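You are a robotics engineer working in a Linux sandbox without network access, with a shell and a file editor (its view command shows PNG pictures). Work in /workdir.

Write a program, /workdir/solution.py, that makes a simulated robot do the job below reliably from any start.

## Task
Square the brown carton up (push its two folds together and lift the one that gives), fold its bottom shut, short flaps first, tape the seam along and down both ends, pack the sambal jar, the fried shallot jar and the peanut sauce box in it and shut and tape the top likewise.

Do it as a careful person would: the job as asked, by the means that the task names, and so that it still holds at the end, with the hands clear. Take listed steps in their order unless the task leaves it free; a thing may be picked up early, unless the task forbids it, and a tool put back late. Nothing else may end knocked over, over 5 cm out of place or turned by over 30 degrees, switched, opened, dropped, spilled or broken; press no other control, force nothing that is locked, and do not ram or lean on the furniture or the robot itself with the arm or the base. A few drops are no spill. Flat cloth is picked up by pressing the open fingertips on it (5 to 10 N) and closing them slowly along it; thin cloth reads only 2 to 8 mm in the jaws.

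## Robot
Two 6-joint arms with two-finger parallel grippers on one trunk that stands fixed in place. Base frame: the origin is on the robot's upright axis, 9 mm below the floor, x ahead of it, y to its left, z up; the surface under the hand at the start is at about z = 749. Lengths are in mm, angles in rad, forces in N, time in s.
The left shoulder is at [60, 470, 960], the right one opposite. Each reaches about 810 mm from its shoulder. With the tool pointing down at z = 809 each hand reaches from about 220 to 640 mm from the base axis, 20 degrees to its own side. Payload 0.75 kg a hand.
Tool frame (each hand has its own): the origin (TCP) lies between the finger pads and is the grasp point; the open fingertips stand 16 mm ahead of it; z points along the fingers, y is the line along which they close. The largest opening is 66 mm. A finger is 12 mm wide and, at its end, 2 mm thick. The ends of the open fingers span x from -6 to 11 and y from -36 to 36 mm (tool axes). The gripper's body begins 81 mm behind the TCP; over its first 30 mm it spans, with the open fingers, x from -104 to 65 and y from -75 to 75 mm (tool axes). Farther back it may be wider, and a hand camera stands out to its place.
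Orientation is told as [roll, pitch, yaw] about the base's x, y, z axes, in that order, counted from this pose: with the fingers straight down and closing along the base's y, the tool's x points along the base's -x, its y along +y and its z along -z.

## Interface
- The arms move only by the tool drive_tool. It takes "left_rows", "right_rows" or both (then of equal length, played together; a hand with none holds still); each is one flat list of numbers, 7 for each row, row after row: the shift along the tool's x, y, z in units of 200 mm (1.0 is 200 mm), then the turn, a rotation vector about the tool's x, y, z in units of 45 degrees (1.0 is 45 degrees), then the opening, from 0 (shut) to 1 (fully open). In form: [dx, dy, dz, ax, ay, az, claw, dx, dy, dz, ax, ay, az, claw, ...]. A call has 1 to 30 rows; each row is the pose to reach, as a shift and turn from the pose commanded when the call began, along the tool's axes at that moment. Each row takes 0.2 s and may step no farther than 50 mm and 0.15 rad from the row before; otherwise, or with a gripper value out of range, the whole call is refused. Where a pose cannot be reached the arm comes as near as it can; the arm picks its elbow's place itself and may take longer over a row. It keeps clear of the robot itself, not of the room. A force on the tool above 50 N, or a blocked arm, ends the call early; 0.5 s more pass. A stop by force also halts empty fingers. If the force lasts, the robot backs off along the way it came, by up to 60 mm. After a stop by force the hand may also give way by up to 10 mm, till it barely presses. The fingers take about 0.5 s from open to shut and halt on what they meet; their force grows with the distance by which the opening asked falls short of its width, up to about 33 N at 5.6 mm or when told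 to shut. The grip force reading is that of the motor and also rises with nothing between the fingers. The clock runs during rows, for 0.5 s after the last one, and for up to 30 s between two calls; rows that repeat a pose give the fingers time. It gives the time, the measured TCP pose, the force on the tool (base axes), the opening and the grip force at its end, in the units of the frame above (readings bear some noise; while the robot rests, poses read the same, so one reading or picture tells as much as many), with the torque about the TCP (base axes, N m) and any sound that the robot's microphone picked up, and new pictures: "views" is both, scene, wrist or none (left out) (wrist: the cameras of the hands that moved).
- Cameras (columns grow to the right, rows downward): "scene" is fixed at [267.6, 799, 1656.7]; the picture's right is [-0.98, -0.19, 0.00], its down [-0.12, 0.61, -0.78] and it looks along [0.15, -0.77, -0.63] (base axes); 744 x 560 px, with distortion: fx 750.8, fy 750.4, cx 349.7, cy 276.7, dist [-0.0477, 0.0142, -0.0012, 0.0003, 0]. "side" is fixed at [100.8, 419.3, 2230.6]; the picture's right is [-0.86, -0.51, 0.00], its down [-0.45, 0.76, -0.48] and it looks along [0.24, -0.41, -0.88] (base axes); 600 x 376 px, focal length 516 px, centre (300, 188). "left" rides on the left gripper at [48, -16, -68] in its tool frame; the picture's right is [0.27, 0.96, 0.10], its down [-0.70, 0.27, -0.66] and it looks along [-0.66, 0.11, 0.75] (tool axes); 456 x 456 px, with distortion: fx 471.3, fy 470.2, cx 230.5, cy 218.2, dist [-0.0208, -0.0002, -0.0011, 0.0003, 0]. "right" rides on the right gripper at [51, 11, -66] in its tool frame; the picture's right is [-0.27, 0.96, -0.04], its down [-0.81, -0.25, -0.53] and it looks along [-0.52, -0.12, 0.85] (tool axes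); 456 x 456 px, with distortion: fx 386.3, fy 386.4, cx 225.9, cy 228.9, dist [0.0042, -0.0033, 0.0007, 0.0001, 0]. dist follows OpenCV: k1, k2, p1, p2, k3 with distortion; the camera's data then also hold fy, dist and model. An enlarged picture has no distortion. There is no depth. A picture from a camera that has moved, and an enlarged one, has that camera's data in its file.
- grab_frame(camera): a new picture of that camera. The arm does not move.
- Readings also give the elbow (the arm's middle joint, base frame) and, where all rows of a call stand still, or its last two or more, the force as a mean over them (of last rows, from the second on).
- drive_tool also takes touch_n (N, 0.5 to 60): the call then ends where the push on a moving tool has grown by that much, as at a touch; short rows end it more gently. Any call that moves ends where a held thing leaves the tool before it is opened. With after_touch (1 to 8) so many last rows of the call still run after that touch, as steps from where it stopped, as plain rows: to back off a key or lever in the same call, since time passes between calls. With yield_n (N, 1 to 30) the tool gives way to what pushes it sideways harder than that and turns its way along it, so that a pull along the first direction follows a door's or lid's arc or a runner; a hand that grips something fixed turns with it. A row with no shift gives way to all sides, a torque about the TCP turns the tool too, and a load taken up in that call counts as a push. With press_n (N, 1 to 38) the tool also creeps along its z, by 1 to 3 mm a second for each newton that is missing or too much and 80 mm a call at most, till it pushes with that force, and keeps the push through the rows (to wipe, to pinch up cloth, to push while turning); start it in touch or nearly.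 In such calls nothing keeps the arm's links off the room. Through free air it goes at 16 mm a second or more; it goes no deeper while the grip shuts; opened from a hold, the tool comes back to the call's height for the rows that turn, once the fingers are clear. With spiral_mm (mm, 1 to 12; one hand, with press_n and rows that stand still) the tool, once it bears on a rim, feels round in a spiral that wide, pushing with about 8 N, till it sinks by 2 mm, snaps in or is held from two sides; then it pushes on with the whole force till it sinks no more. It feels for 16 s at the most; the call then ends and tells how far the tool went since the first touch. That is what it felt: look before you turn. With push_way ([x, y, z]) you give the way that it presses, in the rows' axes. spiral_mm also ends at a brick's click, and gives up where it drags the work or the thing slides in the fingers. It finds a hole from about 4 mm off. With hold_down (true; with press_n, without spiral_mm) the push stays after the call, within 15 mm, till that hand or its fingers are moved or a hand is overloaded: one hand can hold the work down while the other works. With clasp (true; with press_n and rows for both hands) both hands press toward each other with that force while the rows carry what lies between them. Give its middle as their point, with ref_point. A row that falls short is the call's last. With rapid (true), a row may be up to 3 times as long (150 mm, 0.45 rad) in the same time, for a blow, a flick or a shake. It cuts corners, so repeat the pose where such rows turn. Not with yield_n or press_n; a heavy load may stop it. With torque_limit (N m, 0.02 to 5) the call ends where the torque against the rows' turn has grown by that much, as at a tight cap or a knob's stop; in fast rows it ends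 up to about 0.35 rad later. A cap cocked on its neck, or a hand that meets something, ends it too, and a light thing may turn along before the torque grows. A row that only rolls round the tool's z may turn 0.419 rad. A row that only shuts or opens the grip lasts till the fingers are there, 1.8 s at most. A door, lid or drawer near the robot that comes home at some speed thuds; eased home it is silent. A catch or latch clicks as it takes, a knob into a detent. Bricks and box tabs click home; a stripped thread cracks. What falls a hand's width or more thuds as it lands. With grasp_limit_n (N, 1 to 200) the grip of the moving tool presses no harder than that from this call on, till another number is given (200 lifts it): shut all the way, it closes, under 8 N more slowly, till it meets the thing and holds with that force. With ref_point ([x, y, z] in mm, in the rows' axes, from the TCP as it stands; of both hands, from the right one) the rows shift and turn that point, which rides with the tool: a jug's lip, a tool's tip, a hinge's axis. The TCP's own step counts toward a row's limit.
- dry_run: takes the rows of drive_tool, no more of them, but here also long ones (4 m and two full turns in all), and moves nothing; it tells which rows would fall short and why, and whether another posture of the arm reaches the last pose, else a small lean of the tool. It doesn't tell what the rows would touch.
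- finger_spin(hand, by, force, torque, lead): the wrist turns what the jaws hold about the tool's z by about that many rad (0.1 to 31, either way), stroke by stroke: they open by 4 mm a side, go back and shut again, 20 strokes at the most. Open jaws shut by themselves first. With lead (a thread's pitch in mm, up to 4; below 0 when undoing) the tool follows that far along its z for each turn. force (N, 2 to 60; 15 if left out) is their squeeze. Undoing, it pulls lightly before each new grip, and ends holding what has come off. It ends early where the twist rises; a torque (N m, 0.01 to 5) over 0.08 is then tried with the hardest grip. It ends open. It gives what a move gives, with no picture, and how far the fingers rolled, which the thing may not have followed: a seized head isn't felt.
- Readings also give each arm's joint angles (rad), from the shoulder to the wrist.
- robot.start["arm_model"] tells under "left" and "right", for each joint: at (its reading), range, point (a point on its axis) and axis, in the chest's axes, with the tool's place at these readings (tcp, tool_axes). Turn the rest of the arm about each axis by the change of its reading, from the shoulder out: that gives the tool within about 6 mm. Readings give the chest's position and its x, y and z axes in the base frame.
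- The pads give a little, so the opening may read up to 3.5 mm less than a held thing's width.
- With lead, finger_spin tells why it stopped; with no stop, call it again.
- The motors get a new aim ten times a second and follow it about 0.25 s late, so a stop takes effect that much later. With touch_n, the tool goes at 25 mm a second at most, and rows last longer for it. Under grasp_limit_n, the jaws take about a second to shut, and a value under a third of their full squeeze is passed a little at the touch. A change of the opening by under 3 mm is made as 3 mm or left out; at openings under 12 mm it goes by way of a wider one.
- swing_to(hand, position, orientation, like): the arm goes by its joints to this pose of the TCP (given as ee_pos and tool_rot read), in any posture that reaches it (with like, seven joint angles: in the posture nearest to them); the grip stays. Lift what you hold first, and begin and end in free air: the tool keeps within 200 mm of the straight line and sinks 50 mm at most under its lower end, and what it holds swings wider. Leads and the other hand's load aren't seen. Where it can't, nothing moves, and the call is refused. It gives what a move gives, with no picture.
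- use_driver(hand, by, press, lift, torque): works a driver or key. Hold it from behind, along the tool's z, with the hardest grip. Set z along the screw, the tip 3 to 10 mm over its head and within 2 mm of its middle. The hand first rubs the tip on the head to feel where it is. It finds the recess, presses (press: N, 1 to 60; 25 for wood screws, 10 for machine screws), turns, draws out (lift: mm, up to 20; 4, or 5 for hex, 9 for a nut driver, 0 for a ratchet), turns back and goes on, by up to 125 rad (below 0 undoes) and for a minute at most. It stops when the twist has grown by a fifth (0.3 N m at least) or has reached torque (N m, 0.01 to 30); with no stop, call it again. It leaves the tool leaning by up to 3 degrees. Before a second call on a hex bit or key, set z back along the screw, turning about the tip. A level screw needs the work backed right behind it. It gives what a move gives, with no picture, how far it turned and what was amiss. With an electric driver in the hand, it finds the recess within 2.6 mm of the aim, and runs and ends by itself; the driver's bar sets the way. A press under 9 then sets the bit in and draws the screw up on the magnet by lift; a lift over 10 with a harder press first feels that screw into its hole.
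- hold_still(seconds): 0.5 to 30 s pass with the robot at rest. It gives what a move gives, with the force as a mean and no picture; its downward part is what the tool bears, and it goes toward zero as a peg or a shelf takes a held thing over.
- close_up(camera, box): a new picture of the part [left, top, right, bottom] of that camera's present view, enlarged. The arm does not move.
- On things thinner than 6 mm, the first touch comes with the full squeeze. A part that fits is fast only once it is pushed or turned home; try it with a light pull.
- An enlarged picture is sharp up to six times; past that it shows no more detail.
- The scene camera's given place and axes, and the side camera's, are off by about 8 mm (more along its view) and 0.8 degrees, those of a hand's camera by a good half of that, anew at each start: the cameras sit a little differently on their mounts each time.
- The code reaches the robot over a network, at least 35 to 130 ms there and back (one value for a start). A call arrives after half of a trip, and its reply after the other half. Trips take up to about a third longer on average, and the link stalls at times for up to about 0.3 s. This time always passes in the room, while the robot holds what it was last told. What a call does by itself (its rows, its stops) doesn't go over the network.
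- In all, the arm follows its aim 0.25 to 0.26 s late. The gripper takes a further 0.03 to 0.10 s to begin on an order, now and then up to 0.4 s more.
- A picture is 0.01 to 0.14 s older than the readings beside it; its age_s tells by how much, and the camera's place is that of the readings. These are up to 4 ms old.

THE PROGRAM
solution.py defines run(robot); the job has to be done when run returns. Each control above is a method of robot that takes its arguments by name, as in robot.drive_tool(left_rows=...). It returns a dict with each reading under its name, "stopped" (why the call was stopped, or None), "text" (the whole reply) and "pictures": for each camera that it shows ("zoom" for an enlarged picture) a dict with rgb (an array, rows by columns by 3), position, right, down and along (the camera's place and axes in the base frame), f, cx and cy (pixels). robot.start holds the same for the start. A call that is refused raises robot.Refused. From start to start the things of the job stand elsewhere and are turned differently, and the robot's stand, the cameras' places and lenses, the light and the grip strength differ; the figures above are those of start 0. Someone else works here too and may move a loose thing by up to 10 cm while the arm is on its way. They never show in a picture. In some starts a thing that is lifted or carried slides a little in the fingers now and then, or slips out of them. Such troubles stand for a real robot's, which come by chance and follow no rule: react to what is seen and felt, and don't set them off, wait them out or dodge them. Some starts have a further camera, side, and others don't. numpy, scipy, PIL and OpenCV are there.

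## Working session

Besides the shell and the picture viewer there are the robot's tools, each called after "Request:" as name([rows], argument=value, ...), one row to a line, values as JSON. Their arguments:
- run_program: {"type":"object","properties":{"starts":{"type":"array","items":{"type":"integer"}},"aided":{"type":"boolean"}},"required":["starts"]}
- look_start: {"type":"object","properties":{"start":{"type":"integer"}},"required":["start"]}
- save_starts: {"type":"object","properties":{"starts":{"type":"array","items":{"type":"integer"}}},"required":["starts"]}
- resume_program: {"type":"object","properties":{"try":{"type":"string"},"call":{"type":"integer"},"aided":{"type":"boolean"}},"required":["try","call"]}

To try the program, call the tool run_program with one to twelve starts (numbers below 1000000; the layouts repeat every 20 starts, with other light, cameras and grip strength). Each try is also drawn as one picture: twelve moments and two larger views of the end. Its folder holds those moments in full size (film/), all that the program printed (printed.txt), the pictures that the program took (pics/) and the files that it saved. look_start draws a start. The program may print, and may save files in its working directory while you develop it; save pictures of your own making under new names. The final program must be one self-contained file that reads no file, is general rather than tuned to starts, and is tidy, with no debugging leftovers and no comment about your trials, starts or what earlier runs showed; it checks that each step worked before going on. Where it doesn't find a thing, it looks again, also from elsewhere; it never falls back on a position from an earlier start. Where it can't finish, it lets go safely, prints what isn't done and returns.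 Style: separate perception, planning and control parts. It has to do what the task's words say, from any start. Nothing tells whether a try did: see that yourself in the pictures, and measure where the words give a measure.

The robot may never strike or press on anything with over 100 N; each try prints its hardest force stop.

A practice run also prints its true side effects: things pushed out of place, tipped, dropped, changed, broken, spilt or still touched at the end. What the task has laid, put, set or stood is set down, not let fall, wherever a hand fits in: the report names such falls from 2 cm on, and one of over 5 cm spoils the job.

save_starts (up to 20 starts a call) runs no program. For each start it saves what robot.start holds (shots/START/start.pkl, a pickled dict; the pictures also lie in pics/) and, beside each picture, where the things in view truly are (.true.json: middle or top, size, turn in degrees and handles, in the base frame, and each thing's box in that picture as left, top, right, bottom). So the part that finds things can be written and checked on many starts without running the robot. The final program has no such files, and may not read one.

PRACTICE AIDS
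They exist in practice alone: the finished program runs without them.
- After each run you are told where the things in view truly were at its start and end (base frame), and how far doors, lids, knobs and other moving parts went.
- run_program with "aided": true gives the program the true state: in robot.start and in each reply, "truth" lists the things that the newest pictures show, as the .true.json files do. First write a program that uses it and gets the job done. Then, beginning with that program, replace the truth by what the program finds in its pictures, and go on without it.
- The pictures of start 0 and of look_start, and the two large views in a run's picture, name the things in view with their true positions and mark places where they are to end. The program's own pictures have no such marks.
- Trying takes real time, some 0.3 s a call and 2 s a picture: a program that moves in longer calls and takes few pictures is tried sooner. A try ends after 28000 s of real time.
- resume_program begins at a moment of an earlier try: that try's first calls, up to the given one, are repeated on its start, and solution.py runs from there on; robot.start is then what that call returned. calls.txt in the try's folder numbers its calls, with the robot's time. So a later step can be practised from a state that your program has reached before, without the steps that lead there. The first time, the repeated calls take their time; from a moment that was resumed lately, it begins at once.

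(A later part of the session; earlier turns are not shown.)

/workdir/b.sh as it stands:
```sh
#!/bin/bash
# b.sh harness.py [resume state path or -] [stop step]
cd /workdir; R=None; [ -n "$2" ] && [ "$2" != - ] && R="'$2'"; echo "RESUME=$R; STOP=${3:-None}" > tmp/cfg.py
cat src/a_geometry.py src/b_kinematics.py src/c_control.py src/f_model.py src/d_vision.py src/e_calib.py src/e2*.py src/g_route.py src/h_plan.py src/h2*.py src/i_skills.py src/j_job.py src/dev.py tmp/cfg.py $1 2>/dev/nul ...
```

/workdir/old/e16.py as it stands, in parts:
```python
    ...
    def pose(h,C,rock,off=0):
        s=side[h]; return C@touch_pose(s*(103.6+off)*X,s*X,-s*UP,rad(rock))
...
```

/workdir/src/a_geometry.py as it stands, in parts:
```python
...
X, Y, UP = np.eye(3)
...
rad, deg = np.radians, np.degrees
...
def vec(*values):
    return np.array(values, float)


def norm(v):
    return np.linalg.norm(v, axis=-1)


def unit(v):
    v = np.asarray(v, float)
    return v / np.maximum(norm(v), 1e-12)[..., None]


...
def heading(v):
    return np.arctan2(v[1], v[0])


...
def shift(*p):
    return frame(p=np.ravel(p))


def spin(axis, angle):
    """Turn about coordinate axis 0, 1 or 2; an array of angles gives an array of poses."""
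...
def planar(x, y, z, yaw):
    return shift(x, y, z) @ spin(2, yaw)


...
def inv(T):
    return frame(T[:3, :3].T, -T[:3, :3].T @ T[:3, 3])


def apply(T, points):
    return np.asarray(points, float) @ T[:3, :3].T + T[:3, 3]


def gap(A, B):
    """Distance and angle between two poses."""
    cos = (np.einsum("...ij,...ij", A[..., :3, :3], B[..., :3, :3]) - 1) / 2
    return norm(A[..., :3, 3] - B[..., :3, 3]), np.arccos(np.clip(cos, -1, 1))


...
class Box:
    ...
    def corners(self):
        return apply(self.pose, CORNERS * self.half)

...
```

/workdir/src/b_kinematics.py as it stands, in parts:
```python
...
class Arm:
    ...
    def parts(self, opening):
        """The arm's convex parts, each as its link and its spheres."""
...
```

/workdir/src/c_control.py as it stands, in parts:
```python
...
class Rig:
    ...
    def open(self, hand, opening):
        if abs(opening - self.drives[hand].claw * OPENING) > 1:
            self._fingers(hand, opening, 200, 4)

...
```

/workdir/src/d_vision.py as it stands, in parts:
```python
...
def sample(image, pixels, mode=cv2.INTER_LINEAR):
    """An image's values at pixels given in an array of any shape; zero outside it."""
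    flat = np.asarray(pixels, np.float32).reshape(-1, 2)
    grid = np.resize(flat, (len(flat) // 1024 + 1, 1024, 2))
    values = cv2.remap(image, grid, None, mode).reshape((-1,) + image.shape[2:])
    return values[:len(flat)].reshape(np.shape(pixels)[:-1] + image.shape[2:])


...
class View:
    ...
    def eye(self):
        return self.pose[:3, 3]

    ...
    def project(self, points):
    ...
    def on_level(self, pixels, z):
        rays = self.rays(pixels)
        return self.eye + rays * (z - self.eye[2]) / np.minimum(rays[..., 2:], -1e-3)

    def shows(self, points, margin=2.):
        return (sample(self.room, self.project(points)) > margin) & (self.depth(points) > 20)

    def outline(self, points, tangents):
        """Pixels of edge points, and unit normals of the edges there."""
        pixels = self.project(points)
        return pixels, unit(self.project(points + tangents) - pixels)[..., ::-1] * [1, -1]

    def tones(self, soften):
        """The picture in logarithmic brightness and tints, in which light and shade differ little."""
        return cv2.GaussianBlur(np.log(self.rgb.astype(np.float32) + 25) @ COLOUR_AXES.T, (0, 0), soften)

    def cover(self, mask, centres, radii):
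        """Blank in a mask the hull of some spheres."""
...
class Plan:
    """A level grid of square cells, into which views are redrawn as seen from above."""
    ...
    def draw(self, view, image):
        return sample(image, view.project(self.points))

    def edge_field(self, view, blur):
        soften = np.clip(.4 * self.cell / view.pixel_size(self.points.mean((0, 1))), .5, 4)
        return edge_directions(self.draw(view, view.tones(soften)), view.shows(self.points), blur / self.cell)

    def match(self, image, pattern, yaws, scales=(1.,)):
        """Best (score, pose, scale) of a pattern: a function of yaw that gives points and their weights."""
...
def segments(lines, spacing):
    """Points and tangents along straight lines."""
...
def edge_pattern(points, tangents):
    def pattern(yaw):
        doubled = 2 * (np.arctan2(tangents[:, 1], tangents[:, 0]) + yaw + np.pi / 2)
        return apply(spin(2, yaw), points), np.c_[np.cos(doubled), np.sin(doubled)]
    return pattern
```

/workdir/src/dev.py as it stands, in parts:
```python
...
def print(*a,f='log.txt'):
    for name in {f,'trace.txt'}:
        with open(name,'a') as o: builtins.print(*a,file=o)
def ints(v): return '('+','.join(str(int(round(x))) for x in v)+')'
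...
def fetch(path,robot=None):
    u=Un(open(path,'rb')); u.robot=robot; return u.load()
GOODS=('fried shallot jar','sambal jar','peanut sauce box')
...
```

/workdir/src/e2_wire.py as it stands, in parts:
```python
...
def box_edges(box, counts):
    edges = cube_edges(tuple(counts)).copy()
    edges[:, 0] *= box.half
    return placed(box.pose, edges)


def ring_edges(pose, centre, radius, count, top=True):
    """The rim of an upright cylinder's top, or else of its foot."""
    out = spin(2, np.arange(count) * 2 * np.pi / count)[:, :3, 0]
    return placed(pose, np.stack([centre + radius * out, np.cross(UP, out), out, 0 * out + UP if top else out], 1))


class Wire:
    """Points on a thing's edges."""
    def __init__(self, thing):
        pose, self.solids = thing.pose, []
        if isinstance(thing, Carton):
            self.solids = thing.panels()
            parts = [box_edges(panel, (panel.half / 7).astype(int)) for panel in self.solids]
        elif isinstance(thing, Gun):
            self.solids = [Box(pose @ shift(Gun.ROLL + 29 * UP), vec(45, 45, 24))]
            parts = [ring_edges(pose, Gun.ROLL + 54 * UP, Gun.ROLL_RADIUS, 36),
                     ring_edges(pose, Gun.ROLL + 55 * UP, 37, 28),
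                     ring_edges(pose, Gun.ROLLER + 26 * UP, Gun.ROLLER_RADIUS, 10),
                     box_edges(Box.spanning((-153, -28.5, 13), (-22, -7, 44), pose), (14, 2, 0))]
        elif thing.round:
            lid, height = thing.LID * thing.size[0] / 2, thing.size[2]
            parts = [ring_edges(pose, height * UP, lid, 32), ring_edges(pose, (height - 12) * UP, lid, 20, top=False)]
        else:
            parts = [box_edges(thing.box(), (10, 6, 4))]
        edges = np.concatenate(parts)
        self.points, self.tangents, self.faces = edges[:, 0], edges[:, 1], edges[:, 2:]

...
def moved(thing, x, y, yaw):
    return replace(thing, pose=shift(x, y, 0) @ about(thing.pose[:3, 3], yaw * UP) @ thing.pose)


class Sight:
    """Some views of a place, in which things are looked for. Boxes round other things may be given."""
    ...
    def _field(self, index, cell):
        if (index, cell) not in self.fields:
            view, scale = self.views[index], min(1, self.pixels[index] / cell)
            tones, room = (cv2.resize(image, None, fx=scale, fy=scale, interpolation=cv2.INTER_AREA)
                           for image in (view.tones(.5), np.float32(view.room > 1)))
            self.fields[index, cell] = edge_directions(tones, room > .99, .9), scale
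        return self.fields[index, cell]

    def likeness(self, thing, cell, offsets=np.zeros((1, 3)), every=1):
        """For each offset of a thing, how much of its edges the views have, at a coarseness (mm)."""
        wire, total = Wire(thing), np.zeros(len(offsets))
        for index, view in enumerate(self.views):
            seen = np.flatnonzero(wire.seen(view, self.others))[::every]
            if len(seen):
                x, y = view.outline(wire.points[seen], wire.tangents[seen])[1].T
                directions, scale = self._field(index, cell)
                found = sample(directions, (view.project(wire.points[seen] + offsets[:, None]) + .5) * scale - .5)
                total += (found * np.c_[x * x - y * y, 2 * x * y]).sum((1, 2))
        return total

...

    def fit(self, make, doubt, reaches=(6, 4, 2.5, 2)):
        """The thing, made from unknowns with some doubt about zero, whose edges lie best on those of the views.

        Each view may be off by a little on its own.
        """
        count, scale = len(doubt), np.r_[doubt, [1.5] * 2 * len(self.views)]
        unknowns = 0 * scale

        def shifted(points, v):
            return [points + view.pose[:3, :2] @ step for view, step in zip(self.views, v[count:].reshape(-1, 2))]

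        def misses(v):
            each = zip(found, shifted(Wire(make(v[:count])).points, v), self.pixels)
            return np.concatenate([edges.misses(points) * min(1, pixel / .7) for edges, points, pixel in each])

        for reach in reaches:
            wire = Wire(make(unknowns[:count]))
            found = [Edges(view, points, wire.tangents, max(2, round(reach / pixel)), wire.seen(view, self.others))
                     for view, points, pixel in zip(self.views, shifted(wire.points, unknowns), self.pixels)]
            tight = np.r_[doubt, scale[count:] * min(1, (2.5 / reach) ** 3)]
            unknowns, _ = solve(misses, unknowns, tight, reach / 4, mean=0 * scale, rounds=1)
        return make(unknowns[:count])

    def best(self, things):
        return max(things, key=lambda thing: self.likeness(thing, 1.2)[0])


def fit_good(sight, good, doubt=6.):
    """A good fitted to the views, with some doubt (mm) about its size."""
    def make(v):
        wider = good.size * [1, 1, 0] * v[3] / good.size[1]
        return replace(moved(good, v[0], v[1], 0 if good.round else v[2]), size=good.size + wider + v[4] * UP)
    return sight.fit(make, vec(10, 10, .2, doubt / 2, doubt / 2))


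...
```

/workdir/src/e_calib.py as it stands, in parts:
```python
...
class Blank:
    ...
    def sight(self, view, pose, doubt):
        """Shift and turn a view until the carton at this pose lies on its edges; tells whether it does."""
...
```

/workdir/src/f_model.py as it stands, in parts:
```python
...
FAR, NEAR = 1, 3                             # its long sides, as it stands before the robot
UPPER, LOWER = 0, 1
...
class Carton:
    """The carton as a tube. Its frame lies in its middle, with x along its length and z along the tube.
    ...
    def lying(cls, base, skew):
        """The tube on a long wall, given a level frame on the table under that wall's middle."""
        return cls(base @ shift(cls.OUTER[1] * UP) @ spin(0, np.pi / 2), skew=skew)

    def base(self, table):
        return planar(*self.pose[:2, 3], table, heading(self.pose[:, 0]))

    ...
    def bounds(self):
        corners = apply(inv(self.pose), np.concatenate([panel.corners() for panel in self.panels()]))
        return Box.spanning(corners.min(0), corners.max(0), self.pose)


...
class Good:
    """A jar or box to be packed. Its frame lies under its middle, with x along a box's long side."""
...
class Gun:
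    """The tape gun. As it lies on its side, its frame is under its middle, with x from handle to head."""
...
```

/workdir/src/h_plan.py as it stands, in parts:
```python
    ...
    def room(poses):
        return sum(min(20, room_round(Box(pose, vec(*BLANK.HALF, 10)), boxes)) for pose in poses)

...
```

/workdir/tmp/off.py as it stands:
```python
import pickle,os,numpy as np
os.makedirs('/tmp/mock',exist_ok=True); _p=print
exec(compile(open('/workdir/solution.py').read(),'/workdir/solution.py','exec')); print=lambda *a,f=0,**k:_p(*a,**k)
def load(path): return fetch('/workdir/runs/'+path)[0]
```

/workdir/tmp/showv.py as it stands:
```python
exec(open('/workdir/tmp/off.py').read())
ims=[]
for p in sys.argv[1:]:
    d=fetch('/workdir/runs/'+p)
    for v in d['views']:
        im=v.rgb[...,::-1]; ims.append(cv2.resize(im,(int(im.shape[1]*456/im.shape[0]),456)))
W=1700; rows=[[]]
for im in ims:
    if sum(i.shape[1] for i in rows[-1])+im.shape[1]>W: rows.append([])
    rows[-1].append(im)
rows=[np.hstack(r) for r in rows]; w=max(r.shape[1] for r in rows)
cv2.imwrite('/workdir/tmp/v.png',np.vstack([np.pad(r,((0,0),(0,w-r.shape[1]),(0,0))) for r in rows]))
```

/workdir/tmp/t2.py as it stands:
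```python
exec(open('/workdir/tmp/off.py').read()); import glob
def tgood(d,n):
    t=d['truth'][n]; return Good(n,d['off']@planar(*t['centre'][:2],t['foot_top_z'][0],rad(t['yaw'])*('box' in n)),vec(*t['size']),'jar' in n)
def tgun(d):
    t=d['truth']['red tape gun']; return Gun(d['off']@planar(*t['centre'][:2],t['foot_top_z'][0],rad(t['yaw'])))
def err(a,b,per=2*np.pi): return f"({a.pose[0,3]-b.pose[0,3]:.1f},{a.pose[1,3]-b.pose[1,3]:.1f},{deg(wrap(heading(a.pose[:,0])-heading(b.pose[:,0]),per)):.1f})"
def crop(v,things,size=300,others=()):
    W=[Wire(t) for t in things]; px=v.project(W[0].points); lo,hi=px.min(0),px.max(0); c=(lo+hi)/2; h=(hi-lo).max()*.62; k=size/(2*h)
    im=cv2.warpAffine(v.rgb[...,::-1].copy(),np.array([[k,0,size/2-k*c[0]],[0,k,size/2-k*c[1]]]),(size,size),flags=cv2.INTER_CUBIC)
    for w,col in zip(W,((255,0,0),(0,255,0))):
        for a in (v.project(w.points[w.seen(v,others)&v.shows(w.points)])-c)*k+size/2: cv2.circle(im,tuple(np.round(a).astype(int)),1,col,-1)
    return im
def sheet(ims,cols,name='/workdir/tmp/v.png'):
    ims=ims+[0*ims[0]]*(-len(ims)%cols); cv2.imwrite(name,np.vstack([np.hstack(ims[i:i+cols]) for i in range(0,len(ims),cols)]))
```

View /workdir/tmp/v.png

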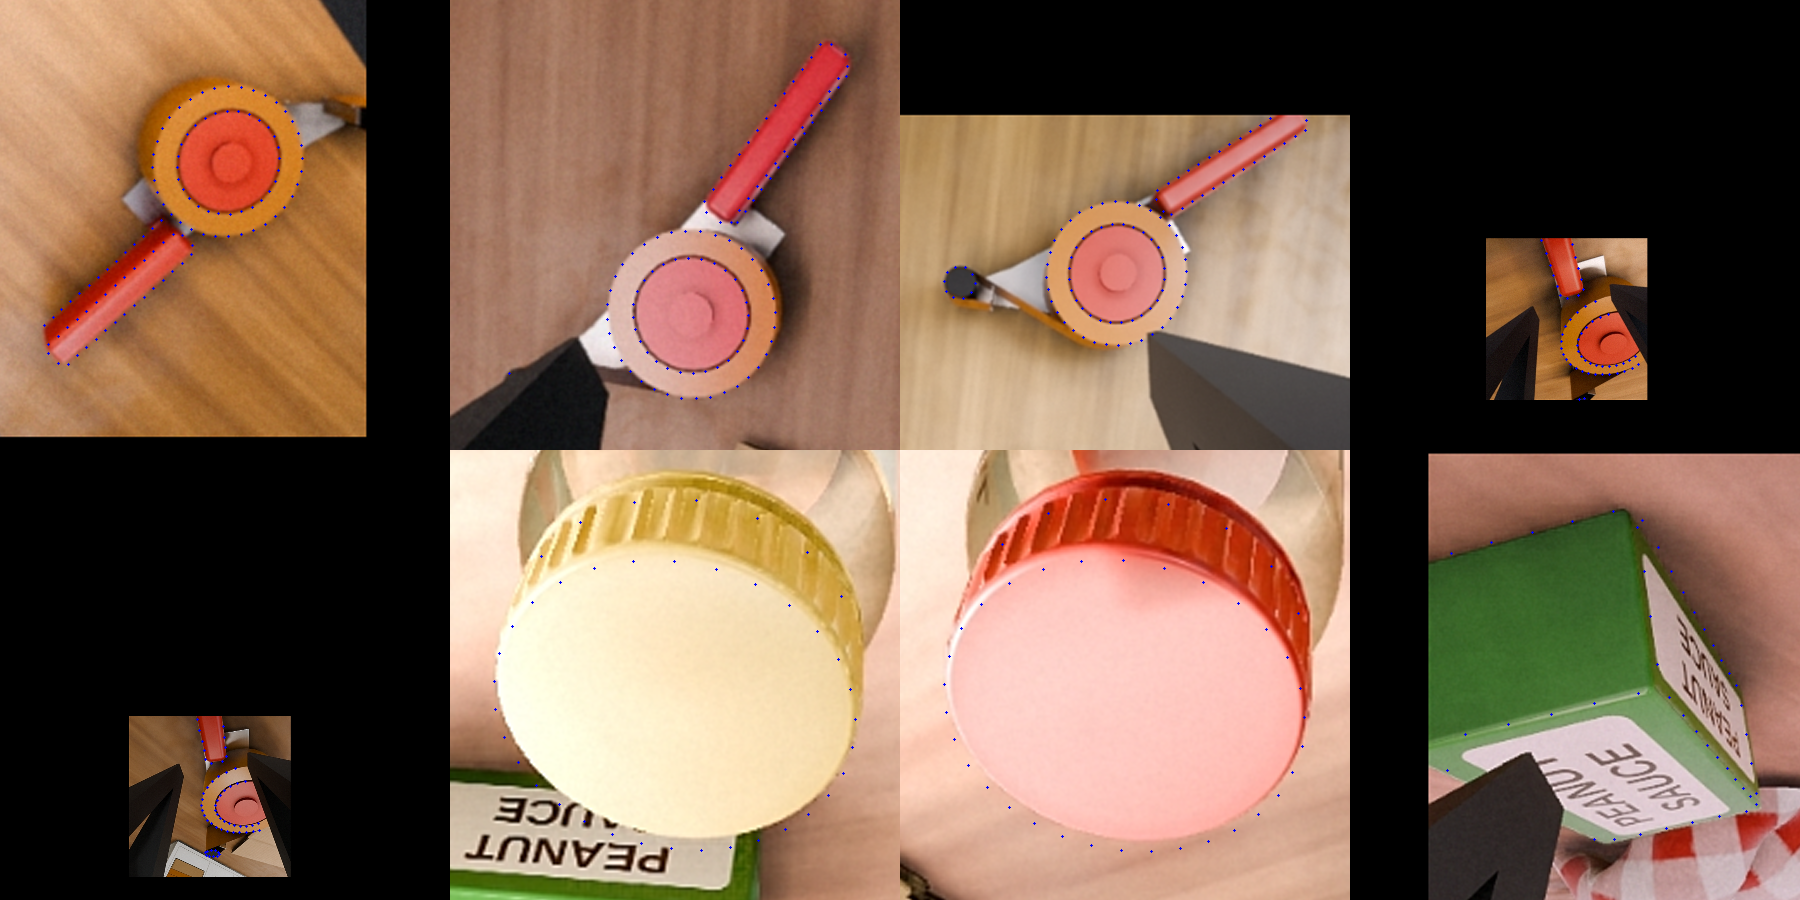

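```bash
cd /workdir && python3 - <<'E'
p='src/e2_wire.py'; s=open(p).read()
s=s.replace("(height - 12) * UP","(height - 13.5) * UP")
i=s.index("    def likeness("); j=s.index("    def fit(")
s=s[:i]+'''    def _likeness(self, index, wire, cell, offsets, every=1):
        """For each offset of a wire, how much of it lies on edges of a view, at a coarseness (mm)."""
        view = self.views[index]
        seen = np.flatnonzero(wire.seen(view, self.others))[::every]
        if not len(seen):
            return np.zeros(len(offsets))
        x, y = view.outline(wire.points[seen], wire.tangents[seen])[1].T
        directions, scale = self._field(index, cell)
        found = sample(directions, (view.project(wire.points[seen] + offsets[:, None]) + .5) * scale - .5)
        return (found * np.c_[x * x - y * y, 2 * x * y]).sum((1, 2))

    def agreement(self, thing):
        """How well (up to 1) a thing's edges lie on those of the views; little, if few of them are shown."""
        wire, total, shown = Wire(thing), 0, 0
        for index, view in enumerate(self.views):
            slack = np.array(list(itertools.product((-1.2, 0, 1.2), repeat=2))) @ view.pose[:3, :2].T
            total += self._likeness(index, wire, 1.2, slack).max()
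            shown += (wire.seen(view, self.others) & view.shows(wire.points, 4)).sum()
        return total / max(shown, 24)

    def candidates(self, thing, half, yaws, cell, count):
        """The likeliest places for a thing within some half widths of where it is, turned by one of some angles."""
        offsets = Plan(np.zeros(3), half, 1.5 * cell).points.reshape(-1, 3)
        wires = [Wire(moved(thing, 0, 0, yaw)) for yaw in yaws]
        scores = np.array([sum(self._likeness(index, wire, cell, offsets, 1 + len(wire.points) // 400)
                               for index in range(len(self.views))) for wire in wires])
        best, found = scores.max(0), []
        for _ in range(count):
            k = best.argmax()
            found.append(moved(thing, *offsets[k, :2], yaws[scores[:, k].argmax()]))
            best[norm(offsets - offsets[k]) < 5 * cell] = -np.inf
        return found

'''+s[j:]
i=s.index("    def best("); j=s.index("def fit_good")
s=s[:i].rstrip()+"\n\n\n"+s[j:]
s+='''

def fit_carton(sight, carton):
    """The carton fitted to the views: its place, its skew and its upper flaps."""
    def make(v):
        flaps = carton.flaps + [v[4:], np.zeros(4)]
        return replace(moved(carton, *v[:3]), flaps=flaps, skew=carton.skew + v[3])
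    return sight.fit(make, vec(10, 10, .1, .05, .1, .1, .1, .1), (7, 5, 3, 2, 2))
'''
open(p,'w').write(s)
E
./b.sh exp/stub.py; cat >> tmp/t2.py <<'E'
def tcart(d):
    K=d['true']; K=replace(K,pose=d['off']@K.pose); b=K.base(d['scene'].table)
    return Carton.lying(b,K.skew) if K.pose[2,2]<.7 else Carton(b@shift(0,0,50 if K.pose[2,3]-b[2,3]<80 else Carton.RIM),K.flaps,K.skew)
E
cat > tmp/t1.py <<'E'
exec(open('/workdir/tmp/t2.py').read())
ims=[]
for p in sorted(glob.glob('/workdir/runs/05[123]*/see*carton.pkl')+glob.glob('/workdir/runs/05[123]*/see*check.pkl')):
    d=fetch(p)
    if d['true'] is None or not d['views']: continue
    t=tcart(d); e=d['scene'].carton; S=Sight(d['views'],e.bounds().pose[:3,3]); t0=time.time(); g=fit_carton(S,e); t1=time.time()-t0
    rng=np.random.default_rng(1); bad=[S.agreement(fit_carton(S,moved(e,*(r*unit(rng.normal(size=2))),0))) for r in (20,40,80)]
    print(p[14:17],p.split('/')[-1][3:-4],'exp',err(e,t),'fit',err(g,t),f'sk{deg(g.skew-t.skew):.1f}',ints(deg(g.flaps[0]-t.flaps[0])),f'agree exp {S.agreement(e):.2f} true {S.agreement(t):.2f} fit {S.agreement(g):.2f} bad',' '.join(f'{b:.2f}' for b in bad),f'{t1:.1f}s')
    if d['n'] in (171,241,449,595): ims+=[crop(v,[g],380) for v in d['views']]
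sheet(ims,4)
E
python3 tmp/t1.py
```

```text
051 101_check exp (-0.0,0.0,0.0) fit (-0.2,1.1,-0.2) sk-1.3 (0,0,0,0) agree exp 0.41 true 0.41 fit 0.47 bad 0.10 0.14 0.29 0.1s
051 111_carton exp (5.7,5.8,-12.2) fit (3.5,3.6,-8.5) sk-1.2 (0,-1,-2,0) agree exp 0.07 true 0.49 fit 0.13 bad 0.05 0.03 0.05 0.1s
051 117_check exp (-0.0,-0.0,-0.0) fit (0.4,-0.2,-0.1) sk-0.8 (0,-1,-1,1) agree exp 0.49 true 0.49 fit 0.50 bad 0.12 0.15 0.32 0.1s
051 126_carton exp (5.9,5.8,-11.3) fit (2.6,2.6,-6.9) sk-1.3 (0,0,-3,0) agree exp 0.07 true 0.50 fit 0.15 bad 0.06 0.03 0.06 0.1s
051 129_check exp (-0.0,-0.1,0.0) fit (0.4,0.1,0.0) sk-0.8 (0,-1,-1,0) agree exp 0.50 true 0.50 fit 0.52 bad 0.05 0.17 0.33 0.1s
051 138_carton exp (4.9,3.9,-11.2) fit (2.6,1.3,-6.6) sk-0.9 (0,-1,-2,-1) agree exp 0.07 true 0.50 fit 0.16 bad 0.09 0.03 0.06 0.1s
051 144_check exp (0.0,-0.0,-0.0) fit (-0.4,-0.6,0.0) sk-0.9 (1,-1,-1,2) agree exp 0.40 true 0.40 fit 0.41 bad 0.30 0.12 0.23 0.1s
051 171_carton exp (3.5,-2.8,0.4) fit (-0.1,-0.3,-0.1) sk0.8 (0,0,0,0) agree exp 0.19 true 0.48 fit 0.47 bad 0.18 0.13 0.10 0.1s
051 181_check exp (0.0,-0.0,0.0) fit (0.3,-1.9,-0.0) sk-0.6 (0,0,0,0) agree exp 0.58 true 0.58 fit 0.62 bad 0.02 0.06 0.11 0.1s
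051 193_carton exp (-0.6,0.0,0.0) fit (0.5,1.5,-0.1) sk0.2 (-2,1,1,0) agree exp 0.42 true 0.50 fit 0.50 bad 0.19 0.15 -0.04 0.1s
051 199_check exp (0.0,0.0,0.0) fit (-0.1,-0.7,0.0) sk0.0 (1,0,-2,0) agree exp 0.59 true 0.59 fit 0.59 bad 0.21 0.16 -0.01 0.1s
051 241_carton exp (-2.1,-1.0,3.9) fit (-1.0,0.1,1.9) sk-0.5 (0,0,1,2) agree exp 0.29 true 0.55 fit 0.44 bad 0.16 0.09 0.02 0.1s
051 250_check exp (0.0,0.0,0.0) fit (0.7,-0.3,-0.1) sk0.0 (0,0,0,-1) agree exp 0.77 true 0.77 fit 0.77 bad 0.12 0.03 0.08 0.1s
051 262_carton exp (-0.5,0.8,-0.6) fit (0.1,-1.5,-0.1) sk-0.1 (1,0,1,0) agree exp 0.46 true 0.51 fit 0.52 bad 0.08 0.10 0.07 0.1s
051 272_check exp (-0.0,-0.1,-0.0) fit (0.1,-0.8,-0.0) sk-0.1 (0,0,0,0) agree exp 0.54 true 0.54 fit 0.56 bad 0.08 0.18 0.12 0.1s
051 325_carton exp (-0.6,-1.8,-2.1) fit (-0.1,-2.1,-0.3) sk-0.4 (0,0,0,-2) agree exp 0.39 true 0.49 fit 0.50 bad 0.14 0.06 0.05 0.1s
051 331_check exp (0.0,0.0,0.0) fit (0.0,-0.5,-0.2) sk-0.2 (0,0,0,0) agree exp 0.69 true 0.69 fit 0.70 bad 0.21 0.18 0.09 0.1s
051 344_carton exp (-1.0,-0.5,0.4) fit (0.6,-0.7,-0.2) sk-0.2 (1,0,-2,0) agree exp 0.53 true 0.55 fit 0.53 bad 0.22 0.18 -0.04 0.1s
051 353_check exp (0.0,0.0,0.0) fit (-0.1,2.4,-0.3) sk0.4 (-2,0,1,0) agree exp 0.49 true 0.49 fit 0.51 bad 0.15 0.12 -0.01 0.1s
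051 372_carton exp (2.4,0.8,-0.4) fit (0.3,0.2,0.1) sk0.1 (-1,0,1,-1) agree exp 0.49 true 0.57 fit 0.56 bad 0.10 0.10 0.01 0.1s
052 272_check exp (-0.0,-0.1,-0.0) fit (0.2,-0.9,0.0) sk-0.2 (0,0,0,0) agree exp 0.54 true 0.54 fit 0.55 bad 0.12 0.21 0.13 0.1s
052 329_carton exp (2.9,-3.7,-0.1) fit (0.6,-1.2,-0.1) sk-0.2 (-1,-3,0,-2) agree exp 0.38 true 0.45 fit 0.45 bad 0.12 0.14 0.08 0.1s
052 337_check exp (0.0,0.0,0.0) fit (0.7,0.3,0.0) sk-0.0 (0,0,0,0) agree exp 0.71 true 0.71 fit 0.71 bad 0.21 0.17 0.10 0.1s
052 352_carton exp (-1.0,-0.6,0.4) fit (0.8,0.2,-0.1) sk-0.2 (-1,1,1,0) agree exp 0.54 true 0.54 fit 0.53 bad 0.23 0.15 -0.03 0.1s
052 361_check exp (0.0,0.0,0.0) fit (-0.0,0.2,-0.3) sk-0.5 (-2,0,1,0) agree exp 0.49 true 0.49 fit 0.50 bad 0.18 0.14 -0.00 0.1s
052 381_carton exp (0.9,-0.1,-0.0) fit (0.2,-0.9,0.2) sk-0.4 (-1,0,1,0) agree exp 0.52 true 0.56 fit 0.56 bad 0.10 0.09 0.00 0.1s
052 404_carton exp (0.0,0.0,0.0) fit (0.2,0.0,0.2) sk-0.2 (-1,0,1,-1) agree exp 0.54 true 0.54 fit 0.55 bad 0.19 0.11 0.01 0.1s
052 425_carton exp (0.0,0.0,0.0) fit (0.2,0.2,0.2) sk-0.1 (-1,0,1,-1) agree exp 0.54 true 0.54 fit 0.55 bad 0.20 0.11 0.02 0.1s
052 449_carton exp (0.0,0.0,0.0) fit (0.1,0.6,0.2) sk0.1 (-1,0,1,-1) agree exp 0.55 true 0.55 fit 0.55 bad 0.19 0.09 0.04 0.1s
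052 455_check exp (0.0,0.0,0.0) fit (0.0,0.4,0.1) sk0.5 (-1,0,1,0) agree exp 0.65 true 0.65 fit 0.67 bad 0.15 0.19 0.03 0.1s
052 500_carton exp (0.8,1.0,0.2) fit (0.6,-0.1,0.0) sk-0.4 (1,1,0,-1) agree exp 0.47 true 0.56 fit 0.55 bad 0.10 0.07 0.10 0.1s
053 510_check exp (0.0,0.0,0.0) fit (0.7,1.0,0.1) sk0.6 (0,0,0,-2) agree exp 0.80 true 0.80 fit 0.82 bad 0.03 0.20 0.01 0.1s
053 526_carton exp (0.5,-1.2,0.1) fit (0.6,-0.7,-0.0) sk-0.3 (1,1,0,0) agree exp 0.53 true 0.54 fit 0.54 bad 0.10 0.24 0.08 0.1s
053 535_check exp (0.0,0.0,0.0) fit (0.1,-0.6,0.1) sk-0.2 (0,0,0,0) agree exp 0.59 true 0.59 fit 0.61 bad 0.08 0.30 0.10 0.1s
053 595_carton exp (0.0,0.0,0.0) fit (0.7,-0.3,-0.2) sk-0.3 (-2,1,-4,1) agree exp 0.47 true 0.47 fit 0.43 bad 0.12 0.17 0.19 0.1s
```

View /workdir/tmp/v.png

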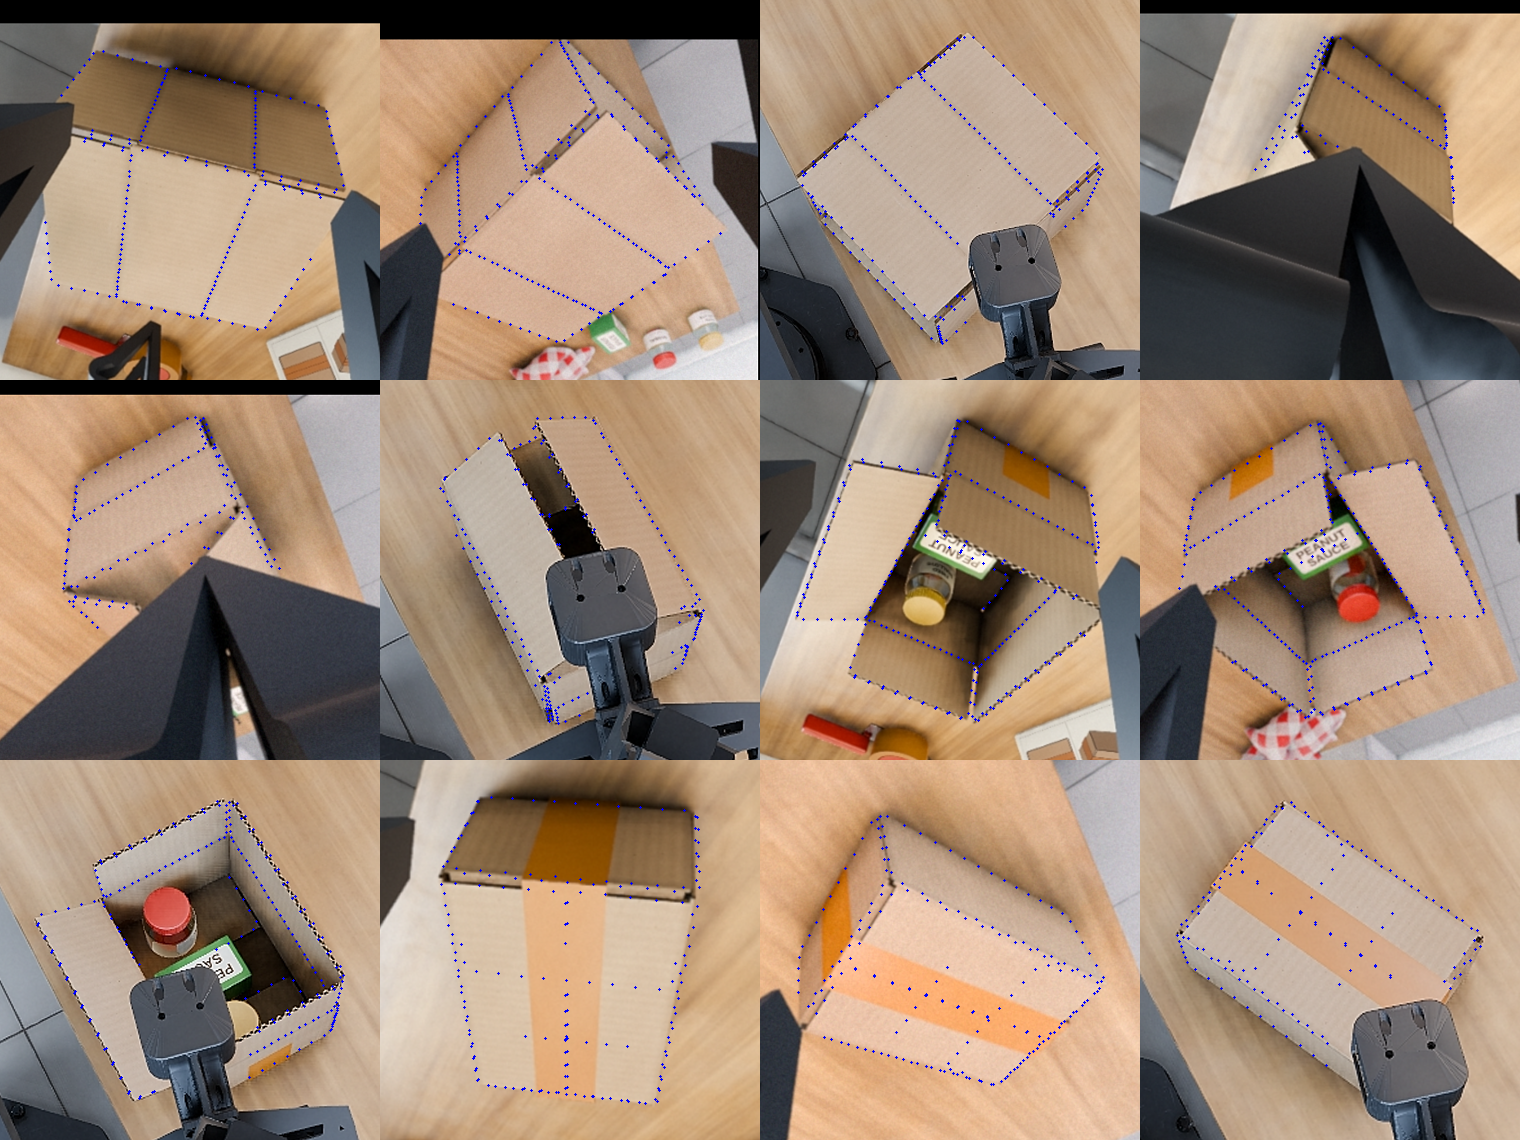

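```bash
cd /workdir && python3 - <<'E'
p='src/e2_wire.py'; s=open(p).read()
s=s.replace('''            parts = [box_edges(panel, (panel.half / 7).astype(int)) for panel in self.solids]
''','''            parts = [box_edges(panel, (panel.half / 7).astype(int)) for panel in self.solids]
            for end, side in np.argwhere(np.abs(thing.fold_class()) == 0):
                flap = 4 + 4 * end + side
                along_flap = self.solids[flap].pose[:3, 2]
                for part, sign in ((side, 1), (flap, -1)):
                    parts[part] = parts[part][(sign * parts[part][:, 2:] @ along_flap).max(1) < .7]
''') if 0 else s
s=s.replace('''            parts = [box_edges(panel, (panel.half / 7).astype(int)) for panel in self.solids]
''','''            parts = [box_edges(panel, (panel.half / 7).astype(int)) for panel in self.solids]
            for end, side in np.argwhere(np.abs(thing.flaps) < .4):      # an unbent crease hardly shows
                flap = 4 + 4 * end + side
                for part, sign in ((parts[side], 1), (parts[flap], -1)):
                    part[(sign * part[:, 2:] @ self.solids[flap].pose[:3, 2]).max(1) > .7, 2:] = 0
''')
i=s.index("def fit_good")
s=s[:i]+'''def surest(sight, things, enough):
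    """The thing that agrees best with the views, or None if it does not agree well enough."""
    score, thing = max(((sight.agreement(thing), thing) for thing in things), key=lambda pair: pair[0], default=(0, None))
    sight.score = score
    return thing if score > enough else None


def tint(views, points):
    """The red and the yellow tint at some points, as the views that show them have it."""
    found = [sample(view.tones(1), view.project(points))[view.shows(points)] for view in views]
    return np.concatenate(found)[:, 1:]


def fit_good(sight, good, doubt=3.):
    """A good fitted to the views, with some doubt (mm) about its size."""
    def make(v):
        wider = good.size * [1, 1, 0] * v[3] / good.size[1]
        return replace(moved(good, v[0], v[1], 0 if good.round else v[2]), size=good.size + wider + v[4] * UP)
    return sight.fit(make, vec(10, 10, .2, doubt, doubt))


def find_jars(views, place, half):
    """Jars within some half widths of a place on the table, the surest first."""
    sight, found = Sight(views, place), []
    for height in (70, 75, 80):
        jar = Good("jar", shift(place), vec(54, 54, height), True)
        found += [fit_good(sight, there) for there in sight.candidates(jar, half, [0], 2.6, 4)]
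    jars = []
    for score, jar in sorted(((sight.agreement(jar), jar) for jar in found), key=lambda pair: -pair[0]):
        if score > .3 and all(gap(jar.pose, other.pose)[0] > 45 for other in jars):
            jars.append(jar); jar.score = score
    return jars


def find_box(views, place, half):
    """The green box within some half widths of a place on the table, or None."""
    plan, green = Plan(place + 25 * UP, half, 5.), 0
    for view in views:
        _, red, yellow = np.moveaxis(view.tones(1), -1, 0)
        mask = np.float32((red < -.25) & (yellow > 0) & (view.room > 0))
        green = green + np.sqrt(cv2.GaussianBlur(plan.draw(view, mask), (0, 0), 5))
    place = plan.points.reshape(-1, 3)[np.argmax(green)] - 25 * UP
    sight, box = Sight(views, place), Good("peanut sauce box", shift(place), vec(85, 50, 40), False)
    return surest(sight, [fit_good(sight, there) for there in sight.candidates(box, (36, 36), rad(np.arange(0, 180, 6)), 3, 2)], .55)


def fit_gun(sight, gun):
    return sight.fit(lambda v: moved(gun, *v), vec(10, 10, .1))


def find_gun(views, place, half):
    """The tape gun, found by its roll within some half widths of a place on the table, or None."""
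    plan = Plan(place + 55 * UP, half, 3.)
    rims = np.concatenate([ring_edges(np.eye(4), 0, radius, 48) for radius in (37, Gun.ROLL_RADIUS)])
    _, roll, _ = plan.match(sum(plan.edge_field(view, 3) for view in views), edge_pattern(rims[:, 0], rims[:, 1]), [0])
    sight = Sight(views, roll[:3, 3])
    guns = [Gun(roll @ spin(2, yaw) @ shift(-Gun.ROLL - 55 * UP)) for yaw in rad(np.arange(0, 360, 2))]
    return surest(sight, [fit_gun(sight, max(guns, key=lambda gun: sight.likeness(gun, 3)))], .65)


def fit_carton(sight, carton):
    """The carton fitted to the views: its place and, as far as they are free, its skew and its upper flaps."""
    def make(v):
        return replace(moved(carton, *v[:3]), skew=carton.skew + v[3], flaps=carton.flaps + [v[4:], np.zeros(4)])
    stiff = carton.skew > rad(80) or carton.flaps[UPPER].min() > rad(80)
    return sight.fit(make, np.r_[10, 10, .1, vec(.05, .1, .1, .1, .1) * (.02 if stiff else 1)], (7, 5, 3, 2, 2))


def reshaped(sight, carton):
    """The standing carton with each upper flap at the angle that suits the views best."""
    for side in (FAR, NEAR, 0, 2):
        options = []
        for change in rad(np.arange(-180, 180, 4)):
            flaps = carton.flaps.copy()
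            flaps[UPPER, side] += change
            if abs(flaps[UPPER, side]) < rad(92) or not change:
                options.append((sight.likeness(replace(carton, flaps=flaps), 2, .15) - 4 * bool(change), flaps))
        carton = replace(carton, flaps=max(options, key=lambda option: option[0])[1])
    return carton


def find_carton(views, guesses, others):
    """The carton at or near one of some guesses of its state, or None."""
    sight = Sight(views, guesses[0].bounds().pose[:3, 3], others)
    for half, yaws, count in ((12, np.arange(-6, 7, 2), 1), (120, np.arange(-30, 31, 3), 2)):
        found = []
        for guess in guesses:
            for rough in sight.candidates(guess, (half, half), rad(yaws), 4, count):
                found.append(fit_carton(sight, sight.candidates(rough, (6, 6), rad([-1.5, 0, 1.5]), 2, 1)[0]))
        carton = surest(sight, found, .4)
        if carton:
            return carton
    return None
'''
s=s.replace('''    def agreement(self, thing):''','''    def likeness(self, thing, cell, toll=0.):
        """How much of a thing's edges the views have, less a toll for each edge point that they should show."""
        wire = Wire(thing)
        return sum(self._likeness(index, wire, cell, np.zeros((1, 3)))[0] - toll * self._shown(index, wire)
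                   for index in range(len(self.views)))

    def _shown(self, index, wire):
        return (wire.seen(self.views[index], self.others) & self.views[index].shows(wire.points, 4)).sum()

    def agreement(self, thing):''').replace("shown += (wire.seen(view, self.others) & view.shows(wire.points, 4)).sum()","shown += self._shown(index, wire)")
open(p,'w').write(s)
E
./b.sh exp/stub.py
cat > tmp/t1.py <<'E'
exec(open('/workdir/tmp/t2.py').read())
for p in sorted(glob.glob('/workdir/runs/05*/see*survey.pkl')):
  for drop in ('','side'):
    d=fetch(p); o=p.split('/')[3]; V=[v for v in d['views'] if v.camera!=drop]; z=d['scene'].table; t0=time.time()
    J=find_jars(V,vec(460,120,z),(270,400)); T=[tgood(d,n) for n in GOODS]
    o+=' J '+' '.join(f'{j.score:.2f}:{min(gap(j.pose,t.pose)[0] for t in T[:2]):.0f}' for j in J[:4])+f' {time.time()-t0:.0f}s'
    b=find_box(V,vec(480,120,z),(290,400)); g=find_gun(V,vec(460,-520,z),(290,420))
    print(o,'box',b and err(b,T[2],np.pi),'gun',g and err(g,tgun(d)),f'{time.time()-t0:.0f}s',[ints(100*np.median(tint(V,t.pose[None,:3,3]+t.size[2]*UP),0)) for t in T[:2]])
E
python3 tmp/t1.py
```

```text
051_start11 J 0.87:0 0.73:1 2s box (0.1,-0.4,-0.5) gun (-0.4,0.5,0.0) 3s ['(9,24)', '(61,43)']
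051_start11 J 0.91:0 0.74:2 0.32:108 2s box (-0.0,-0.5,-0.7) gun (-0.4,0.7,0.0) 3s ['(8,23)', '(60,44)']
054_start0 J 0.87:4 0.84:2 2s box (-1.8,1.6,0.4) gun (1.3,0.9,0.1) 3s ['(9,27)', '(48,31)']
054_start0 J 0.90:4 0.87:2 0.36:64 2s box (-1.7,2.3,0.5) gun (1.2,1.0,0.1) 3s ['(9,26)', '(47,31)']
054_start12 J 0.91:3 0.78:3 2s box (-1.4,-2.4,0.4) gun (0.5,-1.9,0.2) 3s ['(9,19)', '(72,42)']
054_start12 J 0.89:3 0.79:2 2s box (-1.3,-2.2,0.4) gun (0.3,-2.0,0.2) 3s ['(6,18)', '(66,43)']
054_start14 J 0.88:3 0.86:2 0.34:74 2s box (-1.5,-0.0,-0.3) gun (1.1,0.2,0.1) 3s ['(12,39)', '(93,73)']
054_start14 J 0.88:3 0.87:2 0.33:50 2s box (-1.6,0.1,-0.2) gun (1.1,0.0,-0.0) 3s ['(16,36)', '(96,78)']
054_start3 J 0.84:2 0.83:1 0.41:515 0.41:138 2s box (-0.7,-0.9,0.2) gun (1.0,0.5,0.2) 3s ['(-1,3)', '(27,20)']
054_start3 J 0.85:1 0.84:1 0.41:141 0.40:514 2s box (-4.6,-0.9,-0.2) gun (1.3,0.4,0.2) 3s ['(-1,2)', '(29,17)']
054_start8 J 0.80:1 0.77:1 2s box (0.2,0.4,-0.7) gun (-0.1,1.9,-0.5) 3s ['(2,10)', '(42,24)']
054_start8 J 0.80:3 0.73:1 0.47:88 2s box (0.1,0.6,-0.6) gun (-0.0,2.3,-0.6) 3s ['(0,12)', '(33,22)']
054_start9 J 0.87:4 0.80:4 2s box (-9.0,0.0,0.7) gun (1.4,-1.3,0.3) 3s ['(8,21)', '(68,38)']
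054_start9 J 0.86:4 0.79:4 0.33:129 2s box (-3.7,-1.3,0.2) gun (1.5,-1.3,0.3) 3s ['(8,24)', '(67,42)']
```

```bash
cd /workdir && python3 - <<'E'
p='src/e2_wire.py'; s=open(p).read()
s=s.replace("if score > .3 and all","if score > .58 and all")
i=s.index("    sight, box = Sight(views, place), Good("); j=s.index("def fit_gun")
s=s[:i]+'''    sight, found = Sight(views, place), []
    box = Good("peanut sauce box", shift(place), vec(85, 50, 40), False)
    for rough in sight.candidates(box, (36, 36), rad(np.arange(0, 180, 6)), 3, 2):
        for wider, higher in itertools.product((.94, 1, 1.06), (.95, 1.05)):
            sized = replace(rough, size=box.size * [wider, wider, higher])
            found.append(fit_good(sight, sight.candidates(sized, (12, 12), rad([-3, 0, 3]), 2, 1)[0]))
    return surest(sight, found, .6)


'''+s[j:]
s=s.replace("return sight.fit(make, vec(10, 10, .2, doubt, doubt))","return sight.fit(make, vec(10, 10, .2, doubt, doubt), (4, 3, 2, 2))")
open(p,'w').write(s)
E
cat > src/e2x_table.py <<'E'


# ======================================================================================
# Perception: the table, what else is on it, and the tape
# ======================================================================================

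def find_table_corner(views, places):
    """Frame in the table's near left corner, given some places that are on it."""
    low, high = places[:, 0].min() - 260, places[:, 1].max()
    plan = Plan(vec(low + 360, high, places[0, 2]), (360, 560), 4.)
    directions = sum(plan.edge_field(view, 4) for view in views)
    points, tangents = segments([((0, 0, 0), (0, -600, 0)), ((0, 0, 0), (400, 0, 0))], 4)
    best = (-np.inf, None)
    for yaw in rad(np.arange(-24, 24.1, .5)):
        turned, cells = places @ spin(2, yaw)[:3, :3], plan.points @ spin(2, yaw)[:3, :3]
        outside = (cells[..., 0] < turned[:, 0].min() - 10) | (cells[..., 1] > turned[:, 1].max() + 35)
        best = max(best, plan.match(directions * outside[..., None], edge_pattern(points, tangents), [yaw]), key=lambda m: m[0])
    return best[1]


def clutter_mask(view, place):
    """Where a view shows something with far more sharp edges than a table top has."""
    scale = min(1, norm(view.eye - place) / view.focal[0] / 2.5)
    tones = cv2.resize(view.tones(.5), None, fx=scale, fy=scale, interpolation=cv2.INTER_AREA)
    sharp = np.hypot(norm(cv2.Sobel(tones, -1, 1, 0)), norm(cv2.Sobel(tones, -1, 0, 1))) > .7
    mask = np.uint8(sharp)
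    for operation, size in ((cv2.MORPH_CLOSE, 19), (cv2.MORPH_OPEN, 11)):
        mask = cv2.morphologyEx(mask, operation, cv2.getStructuringElement(cv2.MORPH_ELLIPSE, (size, size)))
    return cv2.resize(mask, view.room.shape[::-1])


def find_fixtures(views, corner, known):
    """Boxes round what else stands on the table: the space that looks cluttered in all views."""
    plan, heights = Plan(vec(520, -150, corner[2, 3]), (300, 800), 5.), np.arange(20, 260, 20)
    points = plan.points + heights[:, None, None, None] * UP
    cluttered, clear = 0, 0
    for view in views:
        shown = view.shows(points)
        looks = sample(clutter_mask(view, view.on_level(view.centre, corner[2, 3])), view.project(points)) > 0
        free = np.ones(view.room.shape, np.uint8)
        for box in known:
            view.cover(free, box.corners(), np.full(8, 10.))
        cluttered, clear = cluttered + (shown & looks & (sample(free, view.project(points)) > 0)), clear + (shown & ~looks)
    filled = np.logical_and.accumulate((cluttered >= 2) & (cluttered > 3 * clear))
    on_table = apply(inv(corner), plan.points)
    foot = filled[0] & (on_table[..., 0] > 30) & (on_table[..., 1] < 0)
    count, labels = cv2.connectedComponents(cv2.morphologyEx(np.uint8(foot), cv2.MORPH_OPEN, np.ones((5, 5))))
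    boxes = []
    for label in range(1, count):
        (x, y), (a, b), angle = cv2.minAreaRect(np.float32(plan.points[labels == label][:, :2]))
        height = heights[filled[:, labels == label].sum(0).max() - 1] + 20
        boxes.append(Box(planar(x, y, corner[2, 3], rad(angle)), vec(a / 2 + 5, b / 2 + 5, height)))
    return boxes
E
./b.sh exp/stub.py
cat >> tmp/t2.py <<'E'
def planpic(V,z,corner,boxes,cell=3.):
    plan=Plan(vec(500,-150,z),(350,800),cell); st=np.array([np.where(v.shows(plan.points)[...,None],plan.draw(v,v.rgb).astype(float),np.nan) for v in V])
    import warnings; warnings.simplefilter('ignore'); im=np.nan_to_num(np.nanmean(st,0)).astype(np.uint8)[...,::-1].copy()
    px=lambda P:np.int32((np.array(P)[:,:2]-plan.points[0,0,:2])/cell)
    cv2.polylines(im,[px(apply(corner,[(600,0,0),(0,0,0),(0,-1300,0)]))],False,(0,255,0))
    for b in boxes: cv2.polylines(im,[px(b.corners()[[0,2,6,4]])],True,(255,0,0)); cv2.putText(im,str(int(b.half[2])),tuple(px([b.pose[:3,3]])[0]),0,.4,(255,0,0))
    return im
E
cat > tmp/t1.py <<'E'
exec(open('/workdir/tmp/t2.py').read()); ims=[]
for p in sorted(glob.glob('/workdir/runs/05*/see*survey.pkl')):
  for drop in ('','side'):
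    d=fetch(p); o=p.split('/')[3]; V=[v for v in d['views'] if v.camera!=drop]; z=d['scene'].table; t0=time.time()
    T=[tgood(d,n) for n in GOODS]; b=find_box(V,vec(480,120,z),(290,400))
    sc=load(sorted(glob.glob(p[:p.rindex('/')]+'/state??.pkl'))[0][14:]).scene
    c=find_table_corner(V,np.array([t.pose[:3,3]*[1,1,0]+z*UP for t in T+[sc.carton,sc.gun]])); F=find_fixtures(V,c,[t.box() for t in T]+sc.gun.boxes()+[sc.carton.bounds()])
    print(o,'box',b and err(b,T[2],np.pi),ints(c[:2,3]),deg(heading(c[:,0])).round(1),f'{time.time()-t0:.0f}s'); ims.append(planpic(V,z,c,F))
sheet(ims[::2]+ims[1::2],7)
E
python3 tmp/t1.py
```

```text
051_start11 box (0.1,-0.4,-0.5) (260,510) 0.5 2s
051_start11 box (0.1,-0.5,-0.7) (260,510) 0.5 2s
054_start0 box (-1.8,1.5,0.3) (361,393) -5.0 2s
054_start0 box (-1.7,0.9,-0.2) (361,397) -5.0 2s
054_start12 box (-1.4,-2.4,0.4) (246,340) -7.5 2s
054_start12 box (-1.4,-2.2,0.4) (246,340) -7.5 2s
054_start14 box (-1.4,-0.0,-0.3) (223,489) -1.5 3s
054_start14 box (-1.5,0.1,-0.2) (223,489) -1.5 2s
054_start3 box (-0.6,-0.9,0.2) (185,618) 2.0 2s
054_start3 box (-0.8,-1.1,0.3) (201,430) 0.5 2s
054_start8 box (0.3,0.4,-0.7) (378,331) -11.0 2s
054_start8 box (0.2,0.6,-0.6) (374,327) -10.5 2s
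054_start9 box (-2.8,-1.4,0.4) (390,324) -9.0 2s
054_start9 box (-2.6,-1.2,0.3) (390,324) -9.0 2s
```

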